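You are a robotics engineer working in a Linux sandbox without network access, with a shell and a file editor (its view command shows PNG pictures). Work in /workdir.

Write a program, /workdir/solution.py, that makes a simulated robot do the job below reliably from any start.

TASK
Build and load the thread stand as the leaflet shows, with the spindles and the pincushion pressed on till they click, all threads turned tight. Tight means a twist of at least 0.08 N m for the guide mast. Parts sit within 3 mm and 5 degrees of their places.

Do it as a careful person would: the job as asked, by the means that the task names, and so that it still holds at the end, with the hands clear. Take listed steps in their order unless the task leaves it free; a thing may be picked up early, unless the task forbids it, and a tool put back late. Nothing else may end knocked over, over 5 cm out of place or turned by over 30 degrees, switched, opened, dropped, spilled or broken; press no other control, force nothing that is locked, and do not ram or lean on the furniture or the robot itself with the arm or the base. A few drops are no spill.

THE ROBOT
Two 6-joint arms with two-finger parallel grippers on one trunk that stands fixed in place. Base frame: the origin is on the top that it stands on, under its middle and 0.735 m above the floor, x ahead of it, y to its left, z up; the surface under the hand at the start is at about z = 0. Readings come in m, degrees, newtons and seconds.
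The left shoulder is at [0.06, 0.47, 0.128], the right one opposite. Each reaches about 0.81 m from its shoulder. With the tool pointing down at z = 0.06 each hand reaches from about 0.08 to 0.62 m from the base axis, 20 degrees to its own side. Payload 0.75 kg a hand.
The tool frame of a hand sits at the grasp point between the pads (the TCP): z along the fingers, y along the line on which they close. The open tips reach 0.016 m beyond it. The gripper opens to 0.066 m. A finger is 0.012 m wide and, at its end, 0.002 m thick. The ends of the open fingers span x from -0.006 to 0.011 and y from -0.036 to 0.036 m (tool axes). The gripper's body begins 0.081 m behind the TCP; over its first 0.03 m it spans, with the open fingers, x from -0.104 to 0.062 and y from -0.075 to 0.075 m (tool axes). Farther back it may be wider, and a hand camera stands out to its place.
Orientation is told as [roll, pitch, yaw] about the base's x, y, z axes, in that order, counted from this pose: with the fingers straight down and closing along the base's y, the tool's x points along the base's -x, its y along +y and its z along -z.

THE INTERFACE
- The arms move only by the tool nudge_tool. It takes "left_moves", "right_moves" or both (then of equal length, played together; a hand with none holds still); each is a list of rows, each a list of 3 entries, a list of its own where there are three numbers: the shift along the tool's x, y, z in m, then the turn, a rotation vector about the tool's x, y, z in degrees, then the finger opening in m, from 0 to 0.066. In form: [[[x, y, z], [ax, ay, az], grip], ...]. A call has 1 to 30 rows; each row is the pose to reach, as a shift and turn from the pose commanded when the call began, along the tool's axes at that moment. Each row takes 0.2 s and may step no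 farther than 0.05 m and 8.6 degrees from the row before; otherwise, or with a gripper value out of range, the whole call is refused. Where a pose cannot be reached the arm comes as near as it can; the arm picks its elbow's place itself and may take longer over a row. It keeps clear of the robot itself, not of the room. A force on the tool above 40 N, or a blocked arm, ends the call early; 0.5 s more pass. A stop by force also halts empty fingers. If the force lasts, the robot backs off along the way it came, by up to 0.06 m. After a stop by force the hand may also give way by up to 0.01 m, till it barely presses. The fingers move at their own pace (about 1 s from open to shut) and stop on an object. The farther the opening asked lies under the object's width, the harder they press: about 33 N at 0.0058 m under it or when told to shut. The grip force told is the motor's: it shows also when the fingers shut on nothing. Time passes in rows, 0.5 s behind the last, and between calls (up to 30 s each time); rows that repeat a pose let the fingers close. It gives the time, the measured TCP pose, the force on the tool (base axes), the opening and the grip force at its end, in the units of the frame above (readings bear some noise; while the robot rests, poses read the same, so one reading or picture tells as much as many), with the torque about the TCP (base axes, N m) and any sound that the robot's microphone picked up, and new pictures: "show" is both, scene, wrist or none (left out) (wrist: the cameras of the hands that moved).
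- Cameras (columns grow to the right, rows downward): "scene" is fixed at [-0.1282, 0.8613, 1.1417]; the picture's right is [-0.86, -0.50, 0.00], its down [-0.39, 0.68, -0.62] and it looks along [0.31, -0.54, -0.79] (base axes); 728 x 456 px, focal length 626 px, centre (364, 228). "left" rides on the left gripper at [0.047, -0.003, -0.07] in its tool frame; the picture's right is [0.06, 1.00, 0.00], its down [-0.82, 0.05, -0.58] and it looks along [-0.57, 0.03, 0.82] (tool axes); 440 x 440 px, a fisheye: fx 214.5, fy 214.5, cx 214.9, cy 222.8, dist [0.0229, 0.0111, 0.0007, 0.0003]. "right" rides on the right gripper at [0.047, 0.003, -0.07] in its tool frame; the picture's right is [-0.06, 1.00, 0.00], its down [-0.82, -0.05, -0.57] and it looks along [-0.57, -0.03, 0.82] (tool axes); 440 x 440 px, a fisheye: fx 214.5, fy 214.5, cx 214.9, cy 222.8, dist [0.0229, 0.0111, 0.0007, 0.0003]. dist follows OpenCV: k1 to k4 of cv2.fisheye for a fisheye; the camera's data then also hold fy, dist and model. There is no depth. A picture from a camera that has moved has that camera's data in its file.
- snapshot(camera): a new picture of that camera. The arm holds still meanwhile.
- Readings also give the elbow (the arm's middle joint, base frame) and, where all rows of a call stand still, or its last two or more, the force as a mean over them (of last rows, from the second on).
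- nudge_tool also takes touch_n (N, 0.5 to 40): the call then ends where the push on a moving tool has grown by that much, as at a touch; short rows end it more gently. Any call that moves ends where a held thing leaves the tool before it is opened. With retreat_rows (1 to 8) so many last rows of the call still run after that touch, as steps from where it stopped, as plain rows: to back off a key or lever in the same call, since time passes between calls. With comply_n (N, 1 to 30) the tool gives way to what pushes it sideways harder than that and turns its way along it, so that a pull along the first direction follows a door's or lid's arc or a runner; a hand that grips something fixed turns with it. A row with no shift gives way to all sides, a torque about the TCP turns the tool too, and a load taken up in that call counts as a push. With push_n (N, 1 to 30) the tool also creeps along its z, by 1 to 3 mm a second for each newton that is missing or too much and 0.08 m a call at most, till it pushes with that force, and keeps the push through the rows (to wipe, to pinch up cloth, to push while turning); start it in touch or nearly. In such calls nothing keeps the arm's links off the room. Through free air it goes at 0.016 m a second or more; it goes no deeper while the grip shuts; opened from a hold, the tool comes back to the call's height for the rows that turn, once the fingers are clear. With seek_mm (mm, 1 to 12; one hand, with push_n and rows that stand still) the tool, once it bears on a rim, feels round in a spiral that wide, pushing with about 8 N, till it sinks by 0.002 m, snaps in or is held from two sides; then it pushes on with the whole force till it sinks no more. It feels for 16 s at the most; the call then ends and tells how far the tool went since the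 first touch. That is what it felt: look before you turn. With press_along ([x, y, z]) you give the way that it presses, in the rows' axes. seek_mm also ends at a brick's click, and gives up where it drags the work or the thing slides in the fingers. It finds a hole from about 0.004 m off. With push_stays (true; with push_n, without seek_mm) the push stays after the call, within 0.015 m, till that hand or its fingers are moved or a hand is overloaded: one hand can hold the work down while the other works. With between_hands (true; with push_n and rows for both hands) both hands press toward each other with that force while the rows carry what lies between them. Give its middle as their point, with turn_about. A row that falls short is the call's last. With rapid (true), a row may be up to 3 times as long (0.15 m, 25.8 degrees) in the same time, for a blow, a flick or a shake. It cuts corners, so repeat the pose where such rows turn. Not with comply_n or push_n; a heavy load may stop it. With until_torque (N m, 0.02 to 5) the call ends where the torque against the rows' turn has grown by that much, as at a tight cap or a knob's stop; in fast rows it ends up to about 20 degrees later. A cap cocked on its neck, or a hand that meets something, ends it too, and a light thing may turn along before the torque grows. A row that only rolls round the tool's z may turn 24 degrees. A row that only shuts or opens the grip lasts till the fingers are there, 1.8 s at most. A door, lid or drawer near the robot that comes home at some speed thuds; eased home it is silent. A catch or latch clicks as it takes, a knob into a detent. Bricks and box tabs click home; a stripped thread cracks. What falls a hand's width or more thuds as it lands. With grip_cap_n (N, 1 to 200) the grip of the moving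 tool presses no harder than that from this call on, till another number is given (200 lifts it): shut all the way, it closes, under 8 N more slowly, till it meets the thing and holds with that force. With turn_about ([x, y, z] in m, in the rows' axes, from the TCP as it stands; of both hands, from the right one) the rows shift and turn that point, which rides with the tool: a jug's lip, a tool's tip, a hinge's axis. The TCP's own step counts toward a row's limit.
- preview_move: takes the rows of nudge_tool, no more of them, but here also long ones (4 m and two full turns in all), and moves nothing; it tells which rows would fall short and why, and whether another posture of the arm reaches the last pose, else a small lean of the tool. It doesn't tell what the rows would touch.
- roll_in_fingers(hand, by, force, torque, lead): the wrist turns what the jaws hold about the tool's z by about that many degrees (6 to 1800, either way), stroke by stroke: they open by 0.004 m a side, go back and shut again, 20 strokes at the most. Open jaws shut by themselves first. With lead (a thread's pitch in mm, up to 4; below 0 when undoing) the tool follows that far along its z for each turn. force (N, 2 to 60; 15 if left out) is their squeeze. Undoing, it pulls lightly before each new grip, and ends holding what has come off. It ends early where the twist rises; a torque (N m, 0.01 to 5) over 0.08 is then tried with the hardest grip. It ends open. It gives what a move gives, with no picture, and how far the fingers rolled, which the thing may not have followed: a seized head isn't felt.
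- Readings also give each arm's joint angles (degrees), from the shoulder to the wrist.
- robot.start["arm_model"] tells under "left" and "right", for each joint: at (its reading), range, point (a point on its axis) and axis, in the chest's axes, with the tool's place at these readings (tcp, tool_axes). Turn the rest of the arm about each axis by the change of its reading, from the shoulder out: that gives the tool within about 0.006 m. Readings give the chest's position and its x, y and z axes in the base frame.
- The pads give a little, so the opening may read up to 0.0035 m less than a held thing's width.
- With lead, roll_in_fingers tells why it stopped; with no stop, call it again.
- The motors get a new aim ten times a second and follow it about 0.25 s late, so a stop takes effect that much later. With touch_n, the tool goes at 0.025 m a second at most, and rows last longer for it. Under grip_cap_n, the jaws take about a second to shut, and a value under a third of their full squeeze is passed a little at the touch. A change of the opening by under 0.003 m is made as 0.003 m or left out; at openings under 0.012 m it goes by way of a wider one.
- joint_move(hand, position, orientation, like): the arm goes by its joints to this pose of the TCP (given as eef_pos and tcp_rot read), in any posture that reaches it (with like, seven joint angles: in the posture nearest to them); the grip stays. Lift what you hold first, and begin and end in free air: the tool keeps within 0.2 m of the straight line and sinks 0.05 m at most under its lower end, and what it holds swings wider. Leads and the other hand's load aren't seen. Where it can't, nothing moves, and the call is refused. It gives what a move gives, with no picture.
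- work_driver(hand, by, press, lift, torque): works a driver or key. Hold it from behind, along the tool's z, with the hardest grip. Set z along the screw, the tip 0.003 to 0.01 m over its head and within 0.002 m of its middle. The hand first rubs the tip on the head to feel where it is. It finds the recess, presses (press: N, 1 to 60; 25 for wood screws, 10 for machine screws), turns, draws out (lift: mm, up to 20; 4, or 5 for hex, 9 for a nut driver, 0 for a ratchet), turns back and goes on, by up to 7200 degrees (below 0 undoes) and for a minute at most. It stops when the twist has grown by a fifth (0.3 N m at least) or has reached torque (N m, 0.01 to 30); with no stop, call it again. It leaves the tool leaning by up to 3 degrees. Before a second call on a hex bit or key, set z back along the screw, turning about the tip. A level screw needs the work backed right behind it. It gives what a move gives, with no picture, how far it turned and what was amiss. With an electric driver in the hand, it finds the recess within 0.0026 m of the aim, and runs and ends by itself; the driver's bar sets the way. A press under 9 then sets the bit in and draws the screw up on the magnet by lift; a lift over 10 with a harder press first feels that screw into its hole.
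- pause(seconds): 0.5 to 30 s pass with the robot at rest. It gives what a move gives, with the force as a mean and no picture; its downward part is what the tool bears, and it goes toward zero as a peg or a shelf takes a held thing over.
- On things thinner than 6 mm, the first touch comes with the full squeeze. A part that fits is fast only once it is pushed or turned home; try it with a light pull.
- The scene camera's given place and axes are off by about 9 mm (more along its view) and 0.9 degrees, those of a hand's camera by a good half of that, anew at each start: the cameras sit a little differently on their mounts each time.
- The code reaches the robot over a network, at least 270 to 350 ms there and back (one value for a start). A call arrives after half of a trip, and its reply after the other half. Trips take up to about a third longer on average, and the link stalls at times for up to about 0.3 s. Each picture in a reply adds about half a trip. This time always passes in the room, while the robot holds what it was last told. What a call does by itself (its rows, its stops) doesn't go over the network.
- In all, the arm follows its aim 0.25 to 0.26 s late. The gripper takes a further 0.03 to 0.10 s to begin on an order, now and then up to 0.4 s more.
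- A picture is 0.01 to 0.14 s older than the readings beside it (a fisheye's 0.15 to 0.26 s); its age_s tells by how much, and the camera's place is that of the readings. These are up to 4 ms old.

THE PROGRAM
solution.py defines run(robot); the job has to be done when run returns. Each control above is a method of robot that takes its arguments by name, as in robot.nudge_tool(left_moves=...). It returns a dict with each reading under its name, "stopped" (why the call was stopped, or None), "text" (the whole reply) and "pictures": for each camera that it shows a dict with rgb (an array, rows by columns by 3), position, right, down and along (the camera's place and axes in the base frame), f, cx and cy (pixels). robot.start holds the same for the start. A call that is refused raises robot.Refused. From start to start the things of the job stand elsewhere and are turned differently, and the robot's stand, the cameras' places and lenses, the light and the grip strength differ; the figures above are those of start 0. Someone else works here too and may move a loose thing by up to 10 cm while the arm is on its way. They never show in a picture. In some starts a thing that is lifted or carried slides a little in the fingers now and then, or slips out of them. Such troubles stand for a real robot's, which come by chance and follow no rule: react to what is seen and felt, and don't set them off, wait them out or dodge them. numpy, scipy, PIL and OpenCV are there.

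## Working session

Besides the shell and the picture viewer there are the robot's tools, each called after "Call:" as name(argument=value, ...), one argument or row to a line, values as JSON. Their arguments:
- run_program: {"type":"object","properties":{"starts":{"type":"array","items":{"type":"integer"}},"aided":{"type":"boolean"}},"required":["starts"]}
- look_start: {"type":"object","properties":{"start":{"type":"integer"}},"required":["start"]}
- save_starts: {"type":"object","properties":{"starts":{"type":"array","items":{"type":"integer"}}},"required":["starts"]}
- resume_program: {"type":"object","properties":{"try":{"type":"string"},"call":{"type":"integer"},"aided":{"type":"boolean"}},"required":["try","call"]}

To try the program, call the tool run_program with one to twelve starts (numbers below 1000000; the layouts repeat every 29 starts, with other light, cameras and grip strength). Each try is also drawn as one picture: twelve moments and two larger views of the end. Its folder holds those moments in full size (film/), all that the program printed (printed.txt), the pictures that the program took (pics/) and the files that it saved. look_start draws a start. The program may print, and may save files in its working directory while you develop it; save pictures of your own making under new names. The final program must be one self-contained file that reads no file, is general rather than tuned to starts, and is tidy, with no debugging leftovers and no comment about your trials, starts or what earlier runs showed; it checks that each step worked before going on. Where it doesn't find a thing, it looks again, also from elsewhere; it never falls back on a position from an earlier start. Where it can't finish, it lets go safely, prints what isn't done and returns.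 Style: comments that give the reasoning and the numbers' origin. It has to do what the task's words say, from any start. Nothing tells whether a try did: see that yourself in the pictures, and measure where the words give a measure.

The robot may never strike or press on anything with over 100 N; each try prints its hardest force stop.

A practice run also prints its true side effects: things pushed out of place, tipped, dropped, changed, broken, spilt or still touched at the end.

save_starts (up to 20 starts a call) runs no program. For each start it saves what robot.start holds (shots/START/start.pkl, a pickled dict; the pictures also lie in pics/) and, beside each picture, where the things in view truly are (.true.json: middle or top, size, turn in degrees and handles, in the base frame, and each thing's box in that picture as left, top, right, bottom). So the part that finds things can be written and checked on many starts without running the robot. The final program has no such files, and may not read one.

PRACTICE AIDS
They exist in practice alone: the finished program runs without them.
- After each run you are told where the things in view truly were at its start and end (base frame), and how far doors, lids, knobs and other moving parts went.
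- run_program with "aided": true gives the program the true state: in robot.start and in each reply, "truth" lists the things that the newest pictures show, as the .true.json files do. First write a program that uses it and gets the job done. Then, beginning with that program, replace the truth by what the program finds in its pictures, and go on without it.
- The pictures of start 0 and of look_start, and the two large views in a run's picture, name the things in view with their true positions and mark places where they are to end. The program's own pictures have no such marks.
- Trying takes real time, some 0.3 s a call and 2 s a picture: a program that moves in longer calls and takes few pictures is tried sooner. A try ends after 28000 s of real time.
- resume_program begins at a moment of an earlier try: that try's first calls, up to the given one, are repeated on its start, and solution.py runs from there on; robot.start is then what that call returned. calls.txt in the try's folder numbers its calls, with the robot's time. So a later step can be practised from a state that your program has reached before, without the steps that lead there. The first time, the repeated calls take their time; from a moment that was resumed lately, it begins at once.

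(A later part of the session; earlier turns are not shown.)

View /workdir/v/m.png

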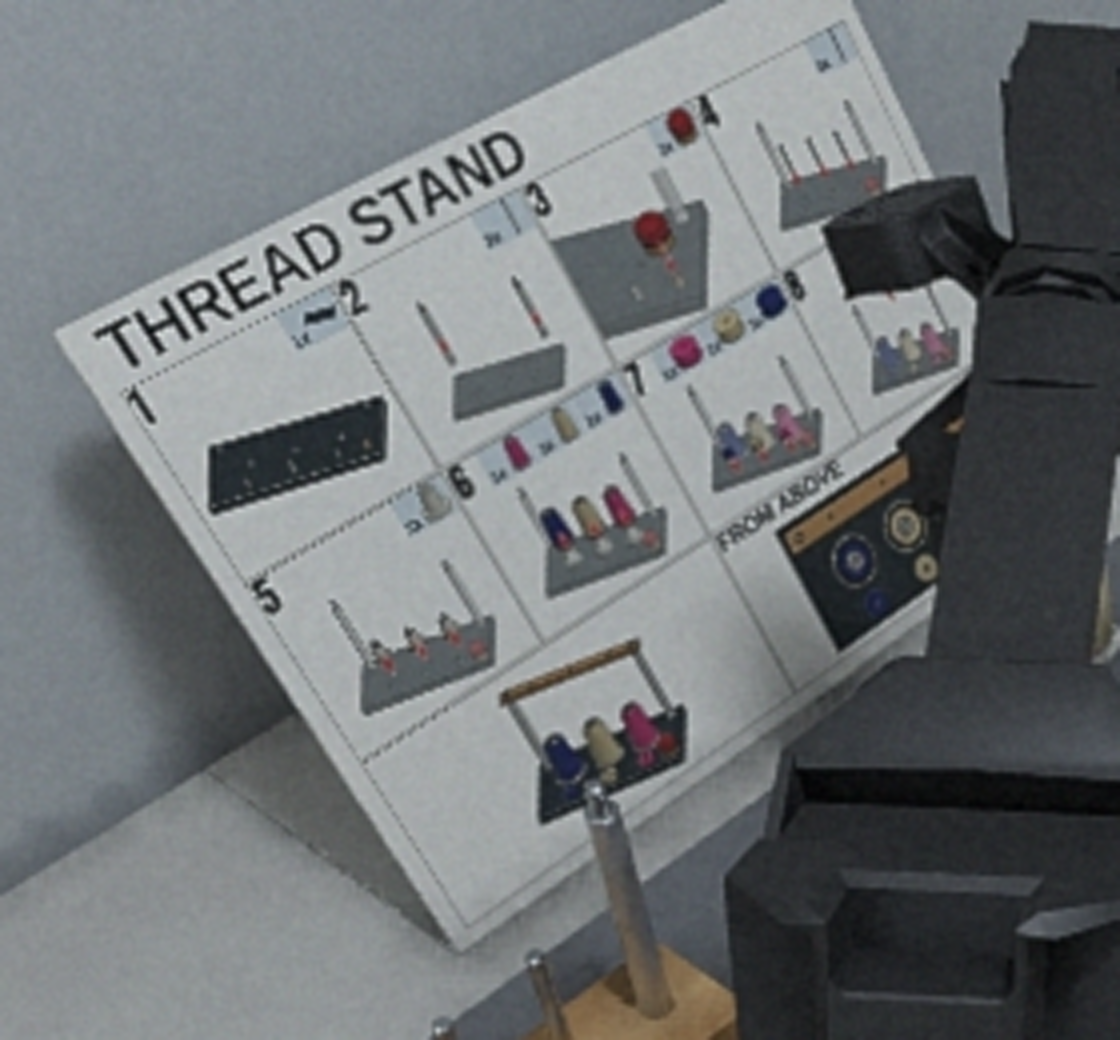

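View /workdir/v/m2.png

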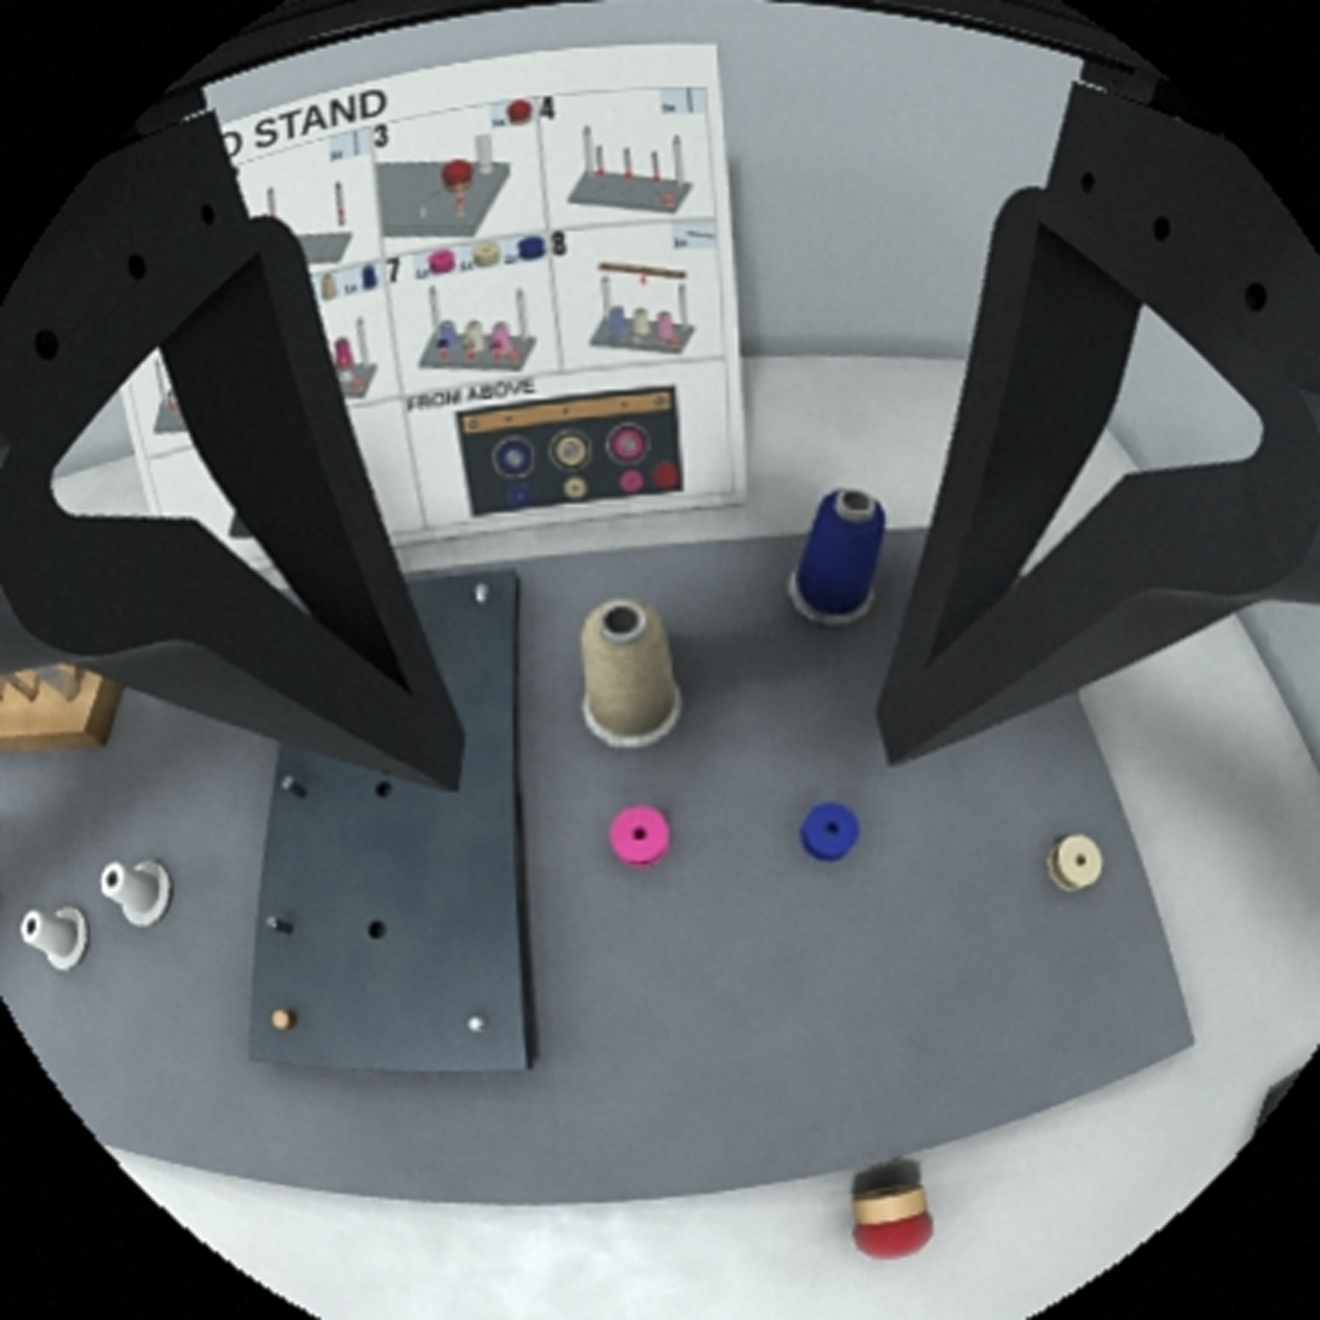

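```bash
cd /workdir; cat > tools_sum.py <<'E'
import json,glob,sys
def load(s):
    allt={}
    for c in ['scene','left','right']:
        for t in json.load(open(f'shots/{s}/pics/000_{c}.true.json'))['things']:
            allt[(t['name'],tuple(t['centre']))]=t
    return [t for k,t in sorted(allt.items())]
if __name__=='__main__':
  for s in range(32):
    T=load(s)
    def f(n): return ' '.join('(%3d,%4d%s)'%(t['centre'][0]*1e3,t['centre'][1]*1e3,(' z%d t%d'%(t['centre'][2]*1e3,t['tilt']) if (t['tilt'] or abs(t['foot_top_z'][0]-.009)>.002) else '')) for t in T if t['name']==n)
    def g(n): return ' '.join('(%3d,%4d y%4d%s)'%(t['centre'][0]*1e3,t['centre'][1]*1e3,t['yaw'],(' z%d t%d'%(t['centre'][2]*1e3,t['tilt']) if t['tilt'] else '')) for t in T if t['name']==n)
    m=[t for t in T if t['name']=='guide mast']
    print(s,len(T),'base',g('thread stand base'),'bar',g('thread guide bar'),'mast',m[0]['centre'][:2],m[-1]['centre'][:2])
    print('     H',f('cone holder'),'C',f('quilting thread cone'),'B',f('large metal bobbin'), set(t['name'] for t in T)-{'cone holder','quilting thread cone','large metal bobbin','thread stand base','thread guide bar','guide mast','steel spindle'} or '')
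E
python3 tools_sum.py
```

```text
0 16 base (399,  -3 y-179) bar (304, 413 y -76) mast [0.47, 0.24] [0.47, 0.42]
     H (317, 207) (347, 147) (375, 330) C (441,-126) (502,-246) (545,-391 z39 t18) B (320,-332) (360,-210) (369,-124) 
1 16 base (472,  54 y  84) bar (211, 151 y  81) mast [0.47, 0.24] [0.47, 0.42]
     H (389, 351) (395, 454) (560, 402 z21 t24) C (383,-472 z33 t0) (502,-144) (523,-275) B (312,-160) (314,-218) (348,-292) 
2 16 base (381,  24 y 178) bar (250, 283 y -46) mast [0.47, 0.14] [0.47, 0.32]
     H (386, 349) (561, 325 z21 t23) (564, 217 z20 t20) C (469,-494 z39 t20) (510,-392) (515,-210) B (317,-305) (325,-438) (365,-135) 
3 16 base (380,  50 y -90) bar (249, 126 y 105) mast [0.47, 0.24] [0.47, 0.42]
     H (342, 257) (405, 416) (531, 435) C (451,-470 z33 t0) (497,-316) (511,  86) B (327,-177) (358,-294) (359,-368) 
4 16 base (380,  50 y -90) bar (224, 317 y-137) mast [0.47, 0.24] [0.47, 0.42]
     H (368, 234) (388, 336) (436, 492 z20 t22) C (432,-340) (446,-465 z33 t0) (494, -21) B (321,-111) (347,-378) (348,-218) 
5 16 base (405,  -5 y 178) bar (185, 329 y-158 z12 t4) mast [0.463, 0.413] [0.464, 0.233]
     H (345, 215) (527, 484 z21 t25) (553, 396 z21 t24) C (446,-152) (449,-406 z38 t14) (531,-385) B (324,-162) (331,-275) (342,-360) 
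6 16 base (380,  14 y  93) bar (235, 194 y 110) mast [0.47, 0.24] [0.47, 0.42]
     H (311, 371) (363, 489 z21 t25) (378, 397) C (436,-394 z39 t19) (510, -63) (575,-291 z37 t12) B (314,-306) (360,-150) (372,-349) 
7 16 base (383,  -2 y -90) bar (226, 260 y 118) mast [0.474, 0.188] [0.474, 0.368]
     H (358, 170) (398, 271) (541, 319) C (399,-450 z38 t15) (517,-168) (540,-392) B (314,-180) (337,-350) (350,-307) 
8 16 base (380, -50 y -90) bar (212, 276 y 136) mast [0.47, 0.14] [0.47, 0.32]
     H (351, 153) (373, 216) (548, 332) C (428,-495 z39 t17) (505,-133) (546,-329) B (320,-436) (336,-252) (360,-310) 
9 16 base (380, -50 y -90) bar (188, 212 y -64 z11 t6) mast [0.47, 0.14] [0.47, 0.32]
     H (335, 299) (438, 395 z20 t18) (510, 391 z21 t23) C (477,-280) (523,-192) (534,-508 z37 t11) B (316,-352) (324,-434) (375,-310) 
10 16 base (380,  50 y -90) bar (255, 154 y  78) mast [0.47, 0.24] [0.47, 0.42]
     H (332, 347) (345, 256) (372, 459) C (503,  49) (538,-367) (570,-199 z38 t14) B (311,-337) (316,-128) (377,-372) 
11 16 base (412,  59 y -94) bar (188, 274 y -99 z10 t11) mast [0.47, 0.248] [0.471, 0.428]
     H (329, 255) (338, 392) (536, 296) C (421,-200) (500,-148) (544,-268) B (356,-201) (357,-141) (366,-362) 
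12 16 base (379, -20 y-177) bar (186, 271 y -32 z12 t4) mast [0.47, 0.24] [0.47, 0.42]
     H (368, 151) (380, 415) (454, 493 z20 t20) C (457,-409 z33 t0) (476,-149) (541,-230) B (311,-353) (359,-340) (361,-254) 
13 16 base (378,  65 y -90) bar (249, 288 y -75) mast [0.466, 0.435] [0.467, 0.255]
     H (340, 505 z21 t26) (344, 277) (557, 464 z21 t23) C (397,-328) (494,  23) (549,-336) B (316,-292) (339,-191) (360,-255) 
14 16 base (425, -19 y-178) bar (184, 158 y 156 z12 t4) mast [0.465, 0.413] [0.466, 0.233]
     H (346, 189) (355,  92) (389, 467) C (421,-407 z38 t14) (446,-145) (573,-272 z33 t0) B (310,-167) (321,-327) (334,-254) 
15 16 base (380,  50 y -90) bar (147, 117 y  81) mast [0.47, 0.24] [0.47, 0.42]
     H (375, 330) (388, 493 z20 t21) (547, 297) C (443,-353) (453,-207) (520,  25) B (314,-201) (321,-360) (342,-115) 
16 16 base (427, -10 y   2) bar (239, 373 y  32) mast [0.47, 0.24] [0.47, 0.42]
     H (384, 320) (393, 467) (394, 400) C (531,-154) (541,-261) (560,-372 z39 t19) B (326,-339) (354,-180) (373,-385 z12 t39) 
17 16 base (444,  68 y -85) bar (296, 414 y -74) mast [0.476, 0.243] [0.476, 0.423]
     H (382, 473) (438, 482) (472, 547 z15 t0) C (404,-446 z33 t0) (421,-152) (535,-291) B (319, -73) (356,-128) (377,-364) 
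18 16 base (380,  50 y -90) bar (258, 343 y -79) mast [0.47, 0.24] [0.47, 0.42]
     H (329, 385) (349, 479) (402, 455) C (395,-396 z39 t16) (512,  87) (545,-324) B (335,-253) (379,-304) (380,-194) 
19 16 base (388,  47 y-177) bar (221, 305 y -25) mast [0.47, 0.24] [0.47, 0.42]
     H (349, 186) (546, 366) (560, 447 z21 t24) C (427,-352) (443,-127) (521,-342) B (334,-323) (344,-369) (367,-109) 
20 16 base (380,  50 y -90) bar (238, 349 y 111) mast [0.47, 0.24] [0.47, 0.42]
     H (340, 469) (377, 290) (542, 440) C (422,-365) (509,   7) (531,-373) B (312,-137) (319,-344) (333,-211) 
21 16 base (380,  50 y -90) bar (188, 296 y 153 z12 t4) mast [0.47, 0.24] [0.47, 0.42]
     H (339, 356) (360, 274) (373, 424) C (488,-433 z33 t0) (499,   5) (566,-221 z39 t17) B (316,-372) (323,-302) (328,-171) 
22 16 base (380,  50 y -90) bar (265, 439 y 102) mast [0.47, 0.24] [0.47, 0.42]
     H (398, 453) (561, 373 z21 t23) (681, 396 z15 t0) C (420,-212) (503,-460 z33 t0) (518,   3) B (320,-201) (359,-366) (370,-135) 
23 16 base (413,  33 y  78) bar (258,  96 y  79) mast [0.464, 0.407] [0.465, 0.227]
     H (314, 458) (385, 305) (607, 445 z15 t0) C (407,-150) (494,-367) (496,-278) B (315,-182) (358,-224) (359,-284) 
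24 16 base (380,  40 y -90) bar (234, 273 y-104) mast [0.468, 0.411] [0.469, 0.231]
     H (391, 455) (554, 499 z15 t0) (559, 399 z21 t24) C (422,-182) (513, -38) (539,-346) B (347,-302) (348,-368) (350,-141) 
25 16 base (380,  50 y -90) bar (229, 303 y-147) mast [0.47, 0.24] [0.47, 0.42]
     H (375, 330) (393, 495 z20 t19) (397, 397) C (469,-313) (502,-155) (582,-288 z33 t0) B (342,-370) (344,-197) (348,-296) 
26 16 base (418,  84 y  17) bar (187, 175 y -96 z9 t28) mast [0.47, 0.24] [0.47, 0.42]
     H (384, 358) (386, 461) (447, 495 z20 t19) C (408, -91) (501,-252) (566,-343 z39 t16) B (326,-361) (352,-192) (374,-261) 
27 16 base (380,  50 y -90) bar (291, 430 y  93) mast [0.47, 0.24] [0.47, 0.42]
     H (320, 237) (390, 373) (531, 494 z20 t20) C (446,-247) (482,-394 z39 t18) (490, 113) B (311,-131) (312,-248) (329,-357) 
28 16 base (378,  40 y -89) bar (232, 387 y  56) mast [0.463, 0.411] [0.466, 0.231]
     H (347, 362) (384, 425) (538, 337) C (522,-106) (537,-387) (549,-282) B (326,-326) (344,-133) (381,-218) 
29 16 base (399,  -3 y-179) bar (304, 413 y -76) mast [0.47, 0.24] [0.47, 0.42]
     H (317, 207) (347, 147) (375, 330) C (441,-126) (502,-246) (545,-391 z39 t18) B (320,-332) (360,-210) (369,-124) 
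30 16 base (472,  54 y  84) bar (211, 151 y  81) mast [0.47, 0.24] [0.47, 0.42]
     H (389, 351) (395, 454) (560, 401 z21 t24) C (383,-473 z33 t0) (502,-144) (523,-275) B (312,-160) (314,-218) (348,-292) 
31 16 base (381,  24 y 178) bar (250, 283 y -46) mast [0.47, 0.14] [0.47, 0.32]
     H (386, 349) (561, 325 z21 t23) (564, 217 z20 t20) C (469,-494 z39 t20) (510,-392) (515,-210) B (317,-305) (325,-438) (365,-135) 
```

```bash
cd /workdir; python3 -c "
import pickle,cv2,numpy as np
ims=[]
for s in range(30):
    d=pickle.load(open(f'shots/{s}/start.pkl','rb'))
    im=d['pictures']['right']['rgb'][::-1,::-1][160:440,40:420].copy()
    cv2.putText(im,str(s),(5,20),0,0.7,(255,255,0),2)
    ims.append(im)
m=np.vstack([np.hstack(ims[i*5:i*5+5]) for i in range(6)])
cv2.imwrite('v/m.png',m[:,:,::-1])
"
```

```text
(no output)
```

View /workdir/v/m.png

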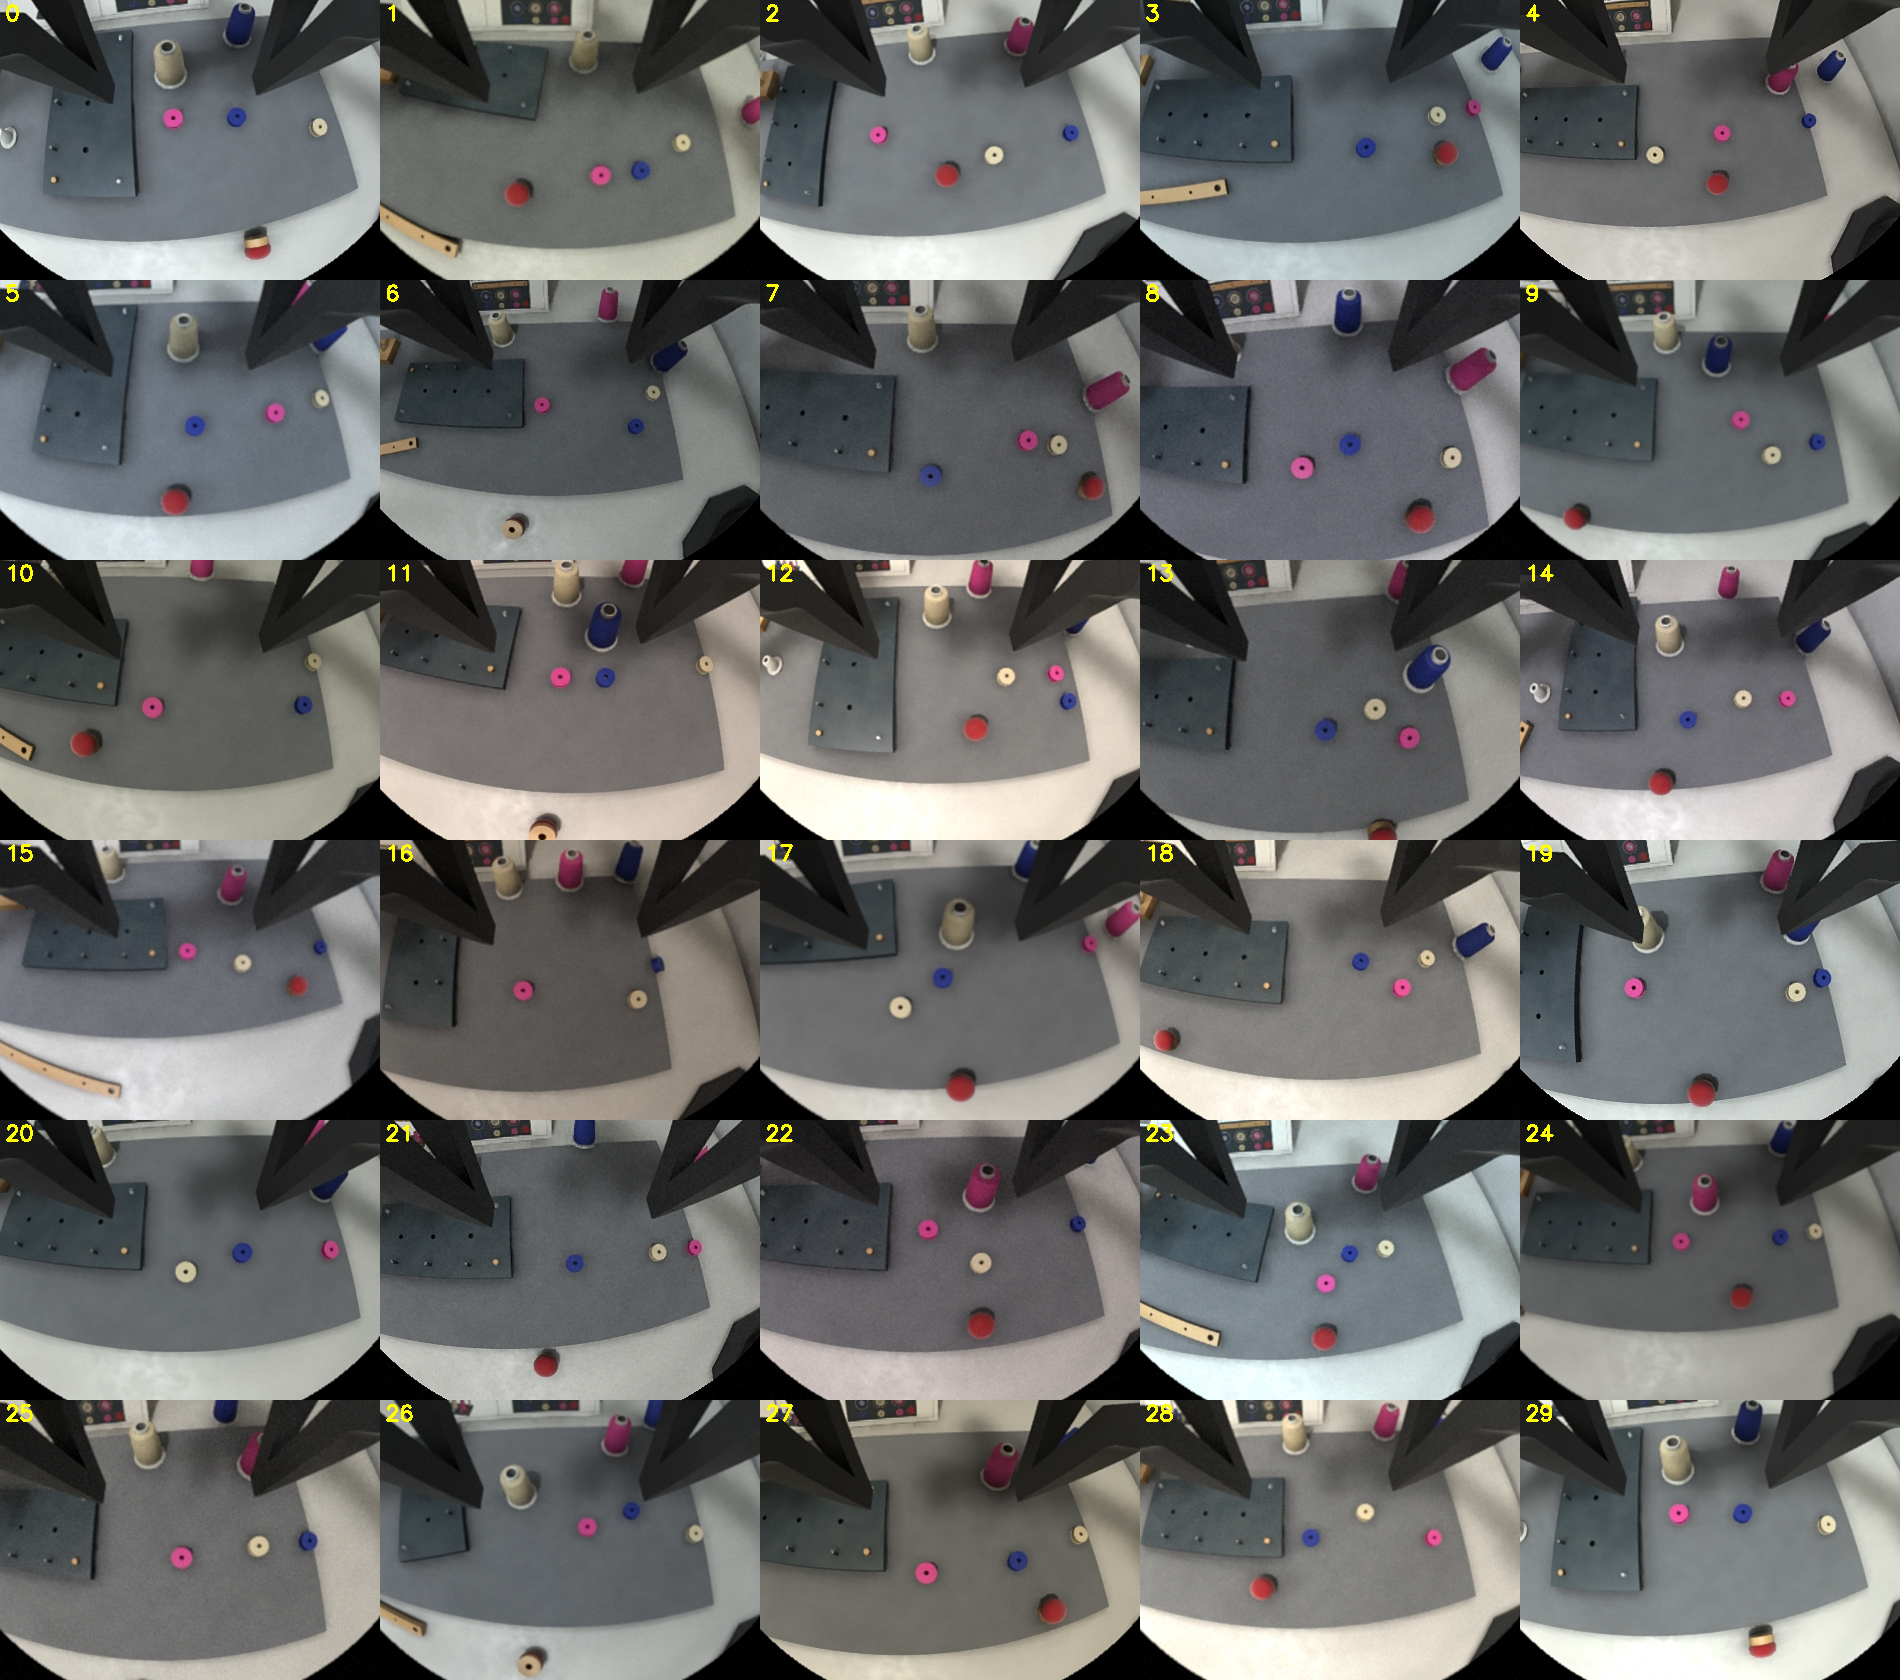

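```bash
cd /workdir; cat > solution.py <<'E'
import numpy as np, pickle, time, os, sys
from scipy.spatial.transform import Rotation as Rot
R0=np.diag([-1.,1,-1])
def rot(rpy): return Rot.from_euler('xyz',rpy,degrees=True).as_matrix()@R0
LOG=[]
class A:
    def __init__(s,robot):
        s.r=robot; s.last=robot.start
        s.cmd={h:[np.array(robot.start[h+'_eef_pos']),rot([0,0,0])] for h in('left','right')}
        s.g={'left':.066,'right':.066}
    def go(s,h,p,rpy,show='wrist',step=.03,**k):
        p0,Rc=s.cmd[h]; R=rot(rpy); d=Rc.T@(np.array(p)-p0); rv=np.degrees(Rot.from_matrix(Rc.T@R).as_rotvec())
        n=int(max(1,np.ceil(np.linalg.norm(d)/step),np.ceil(np.linalg.norm(rv)/7)))
        rows=[[list(d*(i+1)/n),list(rv*(i+1)/n),s.g[h]] for i in range(n)]
        rows+= [rows[-1]]*2
        t=time.time()
        r=s.r.nudge_tool(**{h+'_moves':rows},show=show,**k)
        s.cmd[h]=[np.array(p,float),R]; LOG.append((h,p,rpy,r))
        print('==',h,p,rpy,'real %.1f'%(time.time()-t)); print(r['text']); return r
def run(robot):
    print(os.getcwd(),os.listdir('.'),sys.version, os.path.exists('/workdir/tools_sum.py'), os.cpu_count())
    print([x for x in dir(robot) if not x.startswith('_')])
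    a=A(robot)
    a.go('right',[.3,-.3,.25],[0,0,0])
    a.go('left',[.45,.05,.2],[0,-20,0])
    a.go('left',[.5,.1,.2],[0,-20,0])
    a.go('left',[.5,0,.2],[0,-20,0])
    a.go('left',[.40,.05,.15],[0,0,0])
    a.go('left',[.40,.05,.15],[0,30,0])
    a.go('left',[.38,.05,.08],[0,30,0])
    a.go('left',[.36,.13,.06],[0,0,0])
    r=a.go('left',[.36,-.03,.06],[0,0,0])
    print(r.keys()); print(r.get('truth'))
    a.go('left',[.36,.3,.12],[0,-10,0],show='both')
    r=robot.snapshot(camera='left'); print(r.keys(), r['text']); LOG.append(('left',None,None,r))
    pickle.dump(LOG,open('log.pkl','wb'))
E
```

```text
(no output)
```

Call:
run_program(
  starts=[10],
  aided=true,
)

```text
start 10: the program ran to its end; ended at 25 s after 11 calls; force stops 0; side effects: none; picture: runs/004_start10/film.png
truly, at the start (base frame, m): thread stand base middle [0.38, 0.05, 0.024], turned -90.0 degrees; cone holder middle [0.332, 0.347, 0.024], turned 109.0 degrees; quilting thread cone middle [0.538, -0.367, 0.042], turned -4.0 degrees; large metal bobbin middle [0.311, -0.337, 0.015], turned -46.0 degrees; cone holder middle [0.345, 0.256, 0.024], turned 52.0 degrees; quilting thread cone middle [0.503, 0.049, 0.042], turned -158.0 degrees; large metal bobbin middle [0.377, -0.372, 0.015], turned -33.0 degrees; cone holder middle [0.372, 0.459, 0.024], turned -132.0 degrees; quilting thread cone middle [0.57, -0.199, 0.038], turned -3.0 degrees; large metal bobbin middle [0.316, -0.128, 0.015], turned -45.0 degrees; thread guide bar middle [0.255, 0.154, 0.014], turned 78.0 degrees; steel spindle middle [0.47, 0.375, 0.058], turned 90.0 degrees; steel spindle middle [0.47, 0.33, 0.058], turned 90.0 degrees; steel spindle middle [0.47, 0.285, 0.058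], turned 90.0 degrees; guide mast middle [0.47, 0.42, 0.088], turned 90.0 degrees; guide mast middle [0.47, 0.24, 0.088], turned 90.0 degrees
truly, at the end (base frame, m): thread stand base middle [0.38, 0.05, 0.024], turned -90.0 degrees; cone holder middle [0.332, 0.347, 0.024], turned 109.0 degrees; quilting thread cone middle [0.538, -0.367, 0.042], turned -4.0 degrees; large metal bobbin middle [0.311, -0.337, 0.015], turned -46.0 degrees; cone holder middle [0.345, 0.256, 0.024], turned 52.0 degrees; quilting thread cone middle [0.503, 0.049, 0.042], turned -158.0 degrees; large metal bobbin middle [0.377, -0.372, 0.015], turned -33.0 degrees; cone holder middle [0.372, 0.459, 0.024], turned -132.0 degrees; quilting thread cone middle [0.57, -0.199, 0.038], turned -3.0 degrees; large metal bobbin middle [0.316, -0.128, 0.015], turned -45.0 degrees; thread guide bar middle [0.255, 0.154, 0.014], turned 78.0 degrees; steel spindle middle [0.47, 0.375, 0.058], turned 90.0 degrees; steel spindle middle [0.47, 0.33, 0.058], turned 90.0 degrees; steel spindle middle [0.47, 0.285, 0.058], turned 90.0 degrees; guide mast middle [0.47, 0.42, 0.088], turned 90.0 degrees; guide mast middle [0.47, 0.24, 0.088], turned 90.0 degrees
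centre': [0.503, 0.049, 0.042], 'size': [0.05, 0.05, 0.066], 'yaw': -158.0, 'tilt': 0, 'foot_top_z': [0.009, 0.075]}, {'name': 'large metal bobbin', 'centre': [0.377, -0.372, 0.015], 'size': [0.025, 0.025, 0.011], 'yaw': -33.0, 'tilt': 0, 'foot_top_z': [0.009, 0.02]}, {'name': 'cone holder', 'centre': [0.372, 0.459, 0.024], 'size': [0.036, 0.036, 0.03], 'yaw': -132.0, 'tilt': 0, 'foot_top_z': [0.009, 0.039]}, {'name': 'quilting thread cone', 'centre': [0.57, -0.199, 0.038], 'size': [0.05, 0.05, 0.066], 'yaw': -3.0, 'tilt': 14, 'foot_top_z': [0.0, 0.076]}, {'name': 'large metal bobbin', 'centre': [0.316, -0.128, 0.015], 'size': [0.025, 0.025, 0.011], 'yaw': -45.0, 'tilt': 0, 'foot_top_z': [0.009, 0.02]}, {'name': 'thread guide bar', 'centre': [0.255, 0.154, 0.014], 'size': [0.244, 0.02, 0.009], 'yaw': 78.0, 'tilt': 0, 'foot_top_z': [0.009, 0.018]}, {'name': 'steel spindle', 'centre': [0.47, 0.375, 0.058], 'size': [0.008, 0.008, 0.09], 'yaw': 90.0, 'tilt': 0, 'foot_top_z': [0.013, 0.103]}, {'name': 'steel spindle', 'centre': [0.47, 0.33, 0.058], 'size': [0.008, 0.008, 0.09], 'yaw': 90.0, 'tilt': 0, 'foot_top_z': [0.013, 0.103]}, {'name': 'steel spindle', 'centre': [0.47, 0.285, 0.058], 'size': [0.008, 0.008, 0.09], 'yaw': 90.0, 'tilt': 0, 'foot_top_z': [0.013, 0.103]}, {'name': 'guide mast', 'centre': [0.47, 0.42, 0.088], 'size': [0.014, 0.014, 0.149], 'yaw': 90.0, 'tilt': 0, 'foot_top_z': [0.013, 0.162]}, {'name': 'guide mast', 'centre': [0.47, 0.24, 0.088], 'size': [0.014, 0.014, 0.149], 'yaw': 90.0, 'tilt': 0, 'foot_top_z': [0.013, 0.162]}]
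== left [0.36, 0.3, 0.12] [0, -10, 0] real 2.4
t: 24.2
left_eef_pos: [0.357, 0.3714, 0.1211]
left_tcp_rot: [0.1, -9.0, -0.4]
left_ft_force: [6.2, -1.9, -0.1]
left_mean force: [5.99, -2.17, 0.04]
left_wrist_torque: [0.15, 0.1, 0.01]
left_width: 0.066
left_finger_force: 0.2
left_joint angles: [20.4, -10.0, 0.0, 122.6, -3.7, 59.1, 21.7]
left_elbow: [0.066, 0.4682, 0.4338]
right_eef_pos: [0.3019, -0.3006, 0.2491]
right_tcp_rot: [-0.4, 0.8, 0.2]
right_ft_force: [2.3, 2.4, 0.6]
right_mean force: [1.86, 1.78, 0.62]
right_wrist_torque: [0.02, -0.08, -0.04]
right_width: 0.066
right_finger_force: 0.0
right_joint angles: [35.0, -11.4, 0.0, 98.5, 0.1, 93.8, 34.7]
right_elbow: [0.0589, -0.471, 0.434]
left joints allow a turn about the tool's z of: [190.0, -150.0]
chest position: [-0.0001, -0.0, 0.1281]
chest axes: [[1.0, 0.0, 0.0], [0.0, 1.0, 0.0], [0.0, 0.0, 1.0]]
dict_keys(['stopped', 'text', 'taken', 'truth', 'pictures']) taken
```

```bash
cd /workdir; ls -R runs/004_start10; cat runs/004_start10/calls.txt; grep -v "^right_\|^chest" runs/004_start10/printed.txt | cut -c1-400 | head -150
```

```text
runs/004_start10:
calls.txt
film
film.png
log.pkl
pics
printed.txt
solution.py

runs/004_start10/film:
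00_0s.png
01_0s.png
02_7s.png
03_7s.png
04_13s.png
05_13s.png
06_20s.png
07_20s.png
08_24s.png
09_24s.png
10_25s.png
11_25s.png

runs/004_start10/pics:
000_left.json
000_left.png
000_right.json
000_right.png
000_scene.json
000_scene.png
001_right.json
001_right.png
002_left.json
002_left.png
003_left.json
003_left.png
005_left.json
005_left.png
006_left.json
006_left.png
007_left.json
007_left.png
009_left.json
009_left.png
010_left.json
010_left.png
011_left.json
011_left.png
013_left.json
013_left.png
013_scene.json
013_scene.png
014_left.json
014_left.png
1 2.1 s nudge_tool
2 4.6 s nudge_tool
3 6.7 s nudge_tool
4 8.3 s nudge_tool
5 10.8 s nudge_tool
6 13.2 s nudge_tool
7 15.3 s nudge_tool
8 17.7 s nudge_tool
9 20.3 s nudge_tool
10 24.2 s nudge_tool
11 24.9 s snapshot
/workdir/runs/004_start10 ['.link', 'solution.py', 'printed.txt', 'pics'] 3.13.15 (main, Aug  5 2026, 12:25:43) [GCC 15.3.0] True 2
['Refused', 'start']
== right [0.3, -0.3, 0.25] [0, 0, 0] real 1.6
t: 2.1
left_eef_pos: [0.337, 0.1032, 0.2207]
left_tcp_rot: [0.8, 0.6, -0.3]
left_ft_force: [-3.7, 3.5, -2.7]
left_mean force: [-3.67, 4.78, -2.99]
left_wrist_torque: [-0.1, -0.16, 0.01]
left_width: 0.066
left_finger_force: 0.2
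left_joint angles: [52.9, 21.5, 0.0, 61.8, 0.0, 97.8, 52.6]
left_elbow: [0.1601, 0.338, 0.3851]
right joints allow a turn about the tool's z of: [140.0, -210.0]
== left [0.45, 0.05, 0.2] [0, -20, 0] real 1.6
t: 4.6
left_eef_pos: [0.4454, 0.0492, 0.1996]
left_tcp_rot: [0.6, -18.9, -0.7]
left_ft_force: [-8.9, 11.7, -4.0]
left_mean force: [-8.12, 10.05, -4.52]
left_wrist_torque: [-0.14, 0.0, -0.03]
left_width: 0.066
left_finger_force: 0.0
left_joint angles: [52.8, 39.8, 0.0, 37.1, -15.2, 91.6, 50.2]
left_elbow: [0.2041, 0.281, 0.32]
left joints allow a turn about the tool's z of: [220.0, -120.0]
== left [0.5, 0.1, 0.2] [0, -20, 0] real 1.4
t: 6.7
left_eef_pos: [0.4996, 0.0992, 0.1858]
left_tcp_rot: [1.5, -18.4, -0.5]
left_ft_force: [12.9, -13.5, 4.0]
left_mean force: [13.33, -12.92, 4.15]
left_wrist_torque: [0.19, 0.1, 0.05]
left_width: 0.066
left_finger_force: 0.1
left_joint angles: [44.9, 39.4, 0.0, 40.3, -13.8, 88.0, 43.6]
left_elbow: [0.2279, 0.3031, 0.3221]
left joints allow a turn about the tool's z of: [210.0, -130.0]
== left [0.5, 0, 0.2] [0, -20, 0] real 1.1
t: 8.3
left_eef_pos: [0.4975, 0.0698, 0.1996]
left_tcp_rot: [0.4, -19.3, -0.7]
left_ft_force: [-6.1, 5.7, -2.1]
left_wrist_torque: [-0.18, -0.07, -0.04]
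left_width: 0.066
left_finger_force: 0.1
left_joint angles: [47.2, 50.5, 0.0, 16.9, -14.3, 99.1, 42.6]
left_elbow: [0.243, 0.272, 0.273]
left hand out of reach, approached as far as the arm can: row 2 (row 2: the arm is stretched; short by 0.022 m and 0.0 degrees)
left joints allow a turn about the tool's z of: [210.0, -130.0]
== left [0.4, 0.05, 0.15] [0, 0, 0] real 1.6
t: 10.8
left_eef_pos: [0.3985, 0.1216, 0.1415]
left_tcp_rot: [1.3, 1.1, -0.3]
left_ft_force: [8.0, -9.3, 1.7]
left_mean force: [8.56, -9.28, 1.15]
left_wrist_torque: [0.18, 0.09, -0.01]
left_width: 0.066
left_finger_force: 0.0
left_joint angles: [45.8, 27.8, 0.0, 66.9, -0.1, 87.1, 45.5]
left_elbow: [0.1939, 0.3321, 0.365]
left joints allow a turn about the tool's z of: [220.0, -130.0]
== left [0.4, 0.05, 0.15] [0, 30, 0] real 1.6
t: 13.2
left_eef_pos: [0.3984, 0.122, 0.1505]
left_tcp_rot: [0.4, 30.2, -0.1]
left_ft_force: [-12.1, 8.7, -3.3]
left_mean force: [-10.41, 8.46, -2.99]
left_wrist_torque: [-0.06, -0.21, 0.1]
left_width: 0.066
left_finger_force: 0.0
left_joint angles: [38.5, 48.5, 0.0, 33.7, 21.0, 120.9, 45.5]
left_elbow: [0.2668, 0.3061, 0.282]
left joints allow a turn about the tool's z of: [220.0, -130.0]
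== left [0.38, 0.05, 0.08] [0, 30, 0] real 1.3
t: 15.3
left_eef_pos: [0.3775, 0.1231, 0.0697]
left_tcp_rot: [1.3, 31.4, 0.5]
left_ft_force: [11.9, -9.2, -1.5]
left_mean force: [11.56, -9.56, -1.08]
left_wrist_torque: [0.07, 0.2, -0.02]
left_width: 0.066
left_finger_force: 0.0
left_joint angles: [39.7, 45.0, 0.0, 56.2, 19.3, 103.9, 40.4]
left_elbow: [0.2549, 0.308, 0.2981]
left joints allow a turn about the tool's z of: [210.0, -130.0]
== left [0.36, 0.13, 0.06] [0, 0, 0] real 1.5
t: 17.7
left_eef_pos: [0.3565, 0.203, 0.0568]
left_tcp_rot: [1.0, 1.2, -0.2]
left_ft_force: [6.0, -5.3, -1.5]
left_mean force: [5.8, -5.04, -1.54]
left_wrist_torque: [0.08, 0.19, 0.0]
left_width: 0.066
left_finger_force: 0.0
left_joint angles: [41.9, 16.2, 0.0, 102.3, 0.1, 63.1, 41.6]
left_elbow: [0.165, 0.3759, 0.4001]
left joints allow a turn about the tool's z of: [210.0, -130.0]
== left [0.36, -0.03, 0.06] [0, 0, 0] real 1.6
t: 20.3
left_eef_pos: [0.3549, 0.0453, 0.0588]
left_tcp_rot: [0.6, 0.4, -0.5]
left_ft_force: [-5.2, 8.0, 0.2]
left_mean force: [-4.97, 7.16, -0.5]
left_wrist_torque: [-0.18, -0.01, 0.02]
left_width: 0.066
left_finger_force: 0.1
left_joint angles: [55.2, 37.1, 0.0, 66.9, 0.0, 76.7, 54.7]
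left_elbow: [0.1899, 0.2818, 0.3309]
left joints allow a turn about the tool's z of: [230.0, -120.0]
dict_keys(['stopped', 'text', 't', 'left_eef_pos', 'left_tcp_rot', 'left_ft_force', 'left_mean force', 'left_wrist_torque', 'left_width', 'left_finger_force', 'left_joint angles', 'left_elbow', 'right_eef_pos', 'right_tcp_rot', 'right_ft_force', 'right_mean force', 'right_wrist_torque', 'right_width', 'right_finger_force', 'right_joint angles', 'right_elbow', "left joints allow a turn about the to
[{'name': 'thread stand base', 'centre': [0.38, 0.05, 0.024], 'size': [0.26, 0.13, 0.03], 'yaw': -90.0, 'tilt': 0, 'foot_top_z': [0.009, 0.039]}, {'name': 'cone holder', 'centre': [0.332, 0.347, 0.024], 'size': [0.036, 0.036, 0.03], 'yaw': 109.0, 'tilt': 0, 'foot_top_z': [0.009, 0.039]}, {'name': 'quilting thread cone', 'centre': [0.538, -0.367, 0.042], 'size': [0.05, 0.05, 0.066], 'yaw': -4.0, 't
== left [0.36, 0.3, 0.12] [0, -10, 0] real 2.4
t: 24.2
left_eef_pos: [0.357, 0.3714, 0.1211]
left_tcp_rot: [0.1, -9.0, -0.4]
left_ft_force: [6.2, -1.9, -0.1]
left_mean force: [5.99, -2.17, 0.04]
left_wrist_torque: [0.15, 0.1, 0.01]
left_width: 0.066
left_finger_force: 0.2
left_joint angles: [20.4, -10.0, 0.0, 122.6, -3.7, 59.1, 21.7]
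left_elbow: [0.066, 0.4682, 0.4338]
left joints allow a turn about the tool's z of: [190.0, -150.0]
dict_keys(['stopped', 'text', 'taken', 'truth', 'pictures']) taken
```

View /workdir/runs/004_start10/film.png

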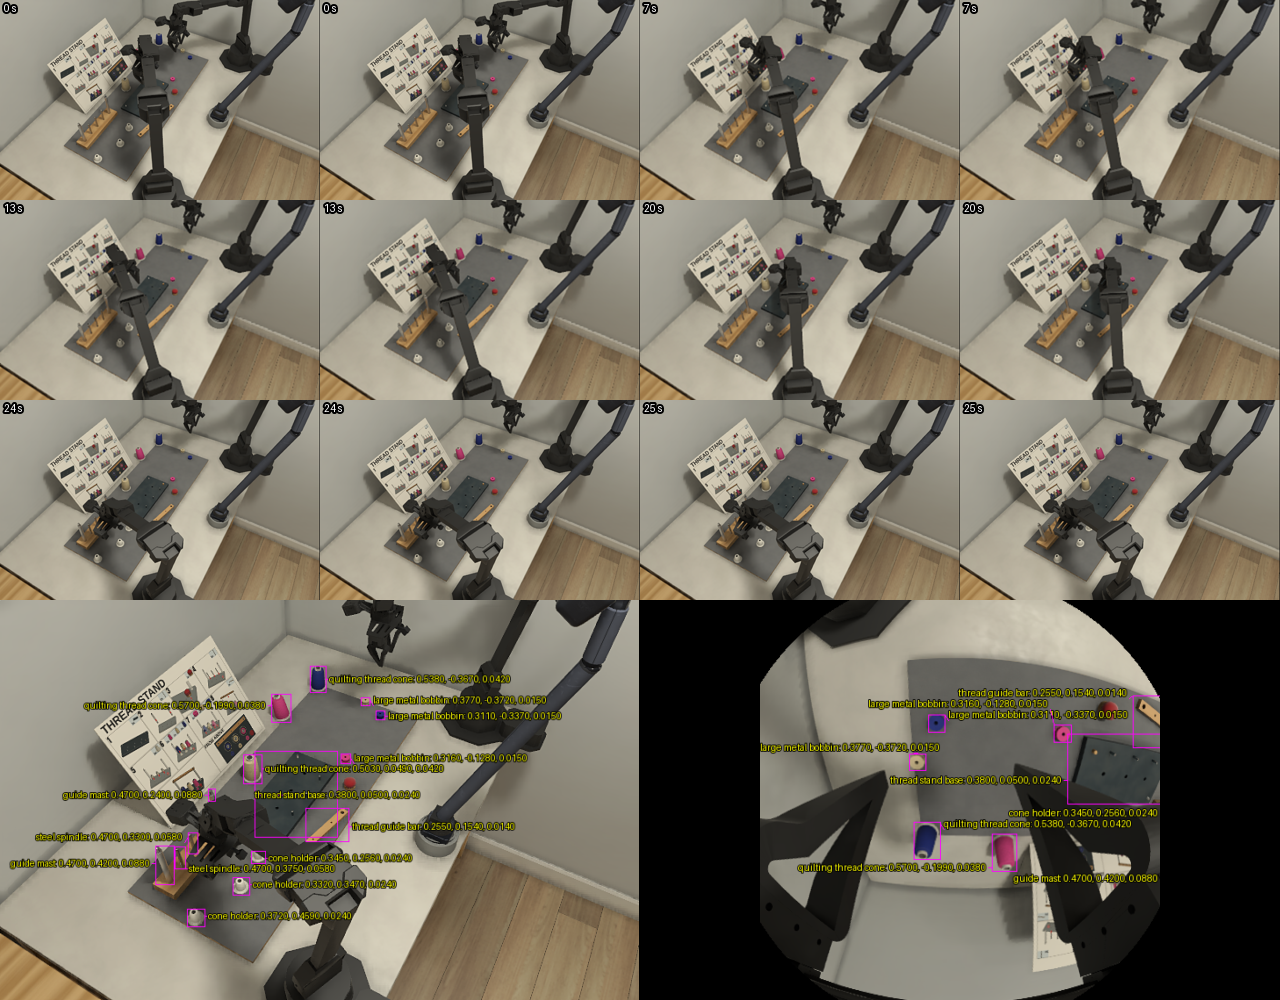

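```bash
cd /workdir; cat > mont.py <<'E'
import sys,cv2,numpy as np,glob
def mont(files,out='v/m.png',cols=3,scale=1.5,crop=None,flip=True):
    ims=[]
    for f in files:
        im=cv2.imread(f)
        if flip and im.shape[0]==440: im=im[::-1,::-1]
        if crop: im=im[crop[1]:crop[3],crop[0]:crop[2]]
        im=cv2.resize(im,None,fx=scale,fy=scale,interpolation=cv2.INTER_CUBIC)
        cv2.putText(im,f.split('/')[-1][:-4],(5,20),0,0.6,(0,255,255),2)
        ims.append(im)
    h=max(i.shape[0] for i in ims); w=max(i.shape[1] for i in ims)
    ims=[cv2.copyMakeBorder(i,0,h-i.shape[0],0,w-i.shape[1],0) for i in ims]
    while len(ims)%cols: ims.append(np.zeros_like(ims[0]))
    cv2.imwrite(out,np.vstack([np.hstack(ims[i:i+cols]) for i in range(0,len(ims),cols)]))
if __name__=='__main__':
    mont(sys.argv[3:],cols=int(sys.argv[1]),scale=float(sys.argv[2]))
E
python3 mont.py 3 1.5 runs/004_start10/pics/0{02,03,05,06,07,09,10,11,13}_left.png
```

```text
(no output)
```

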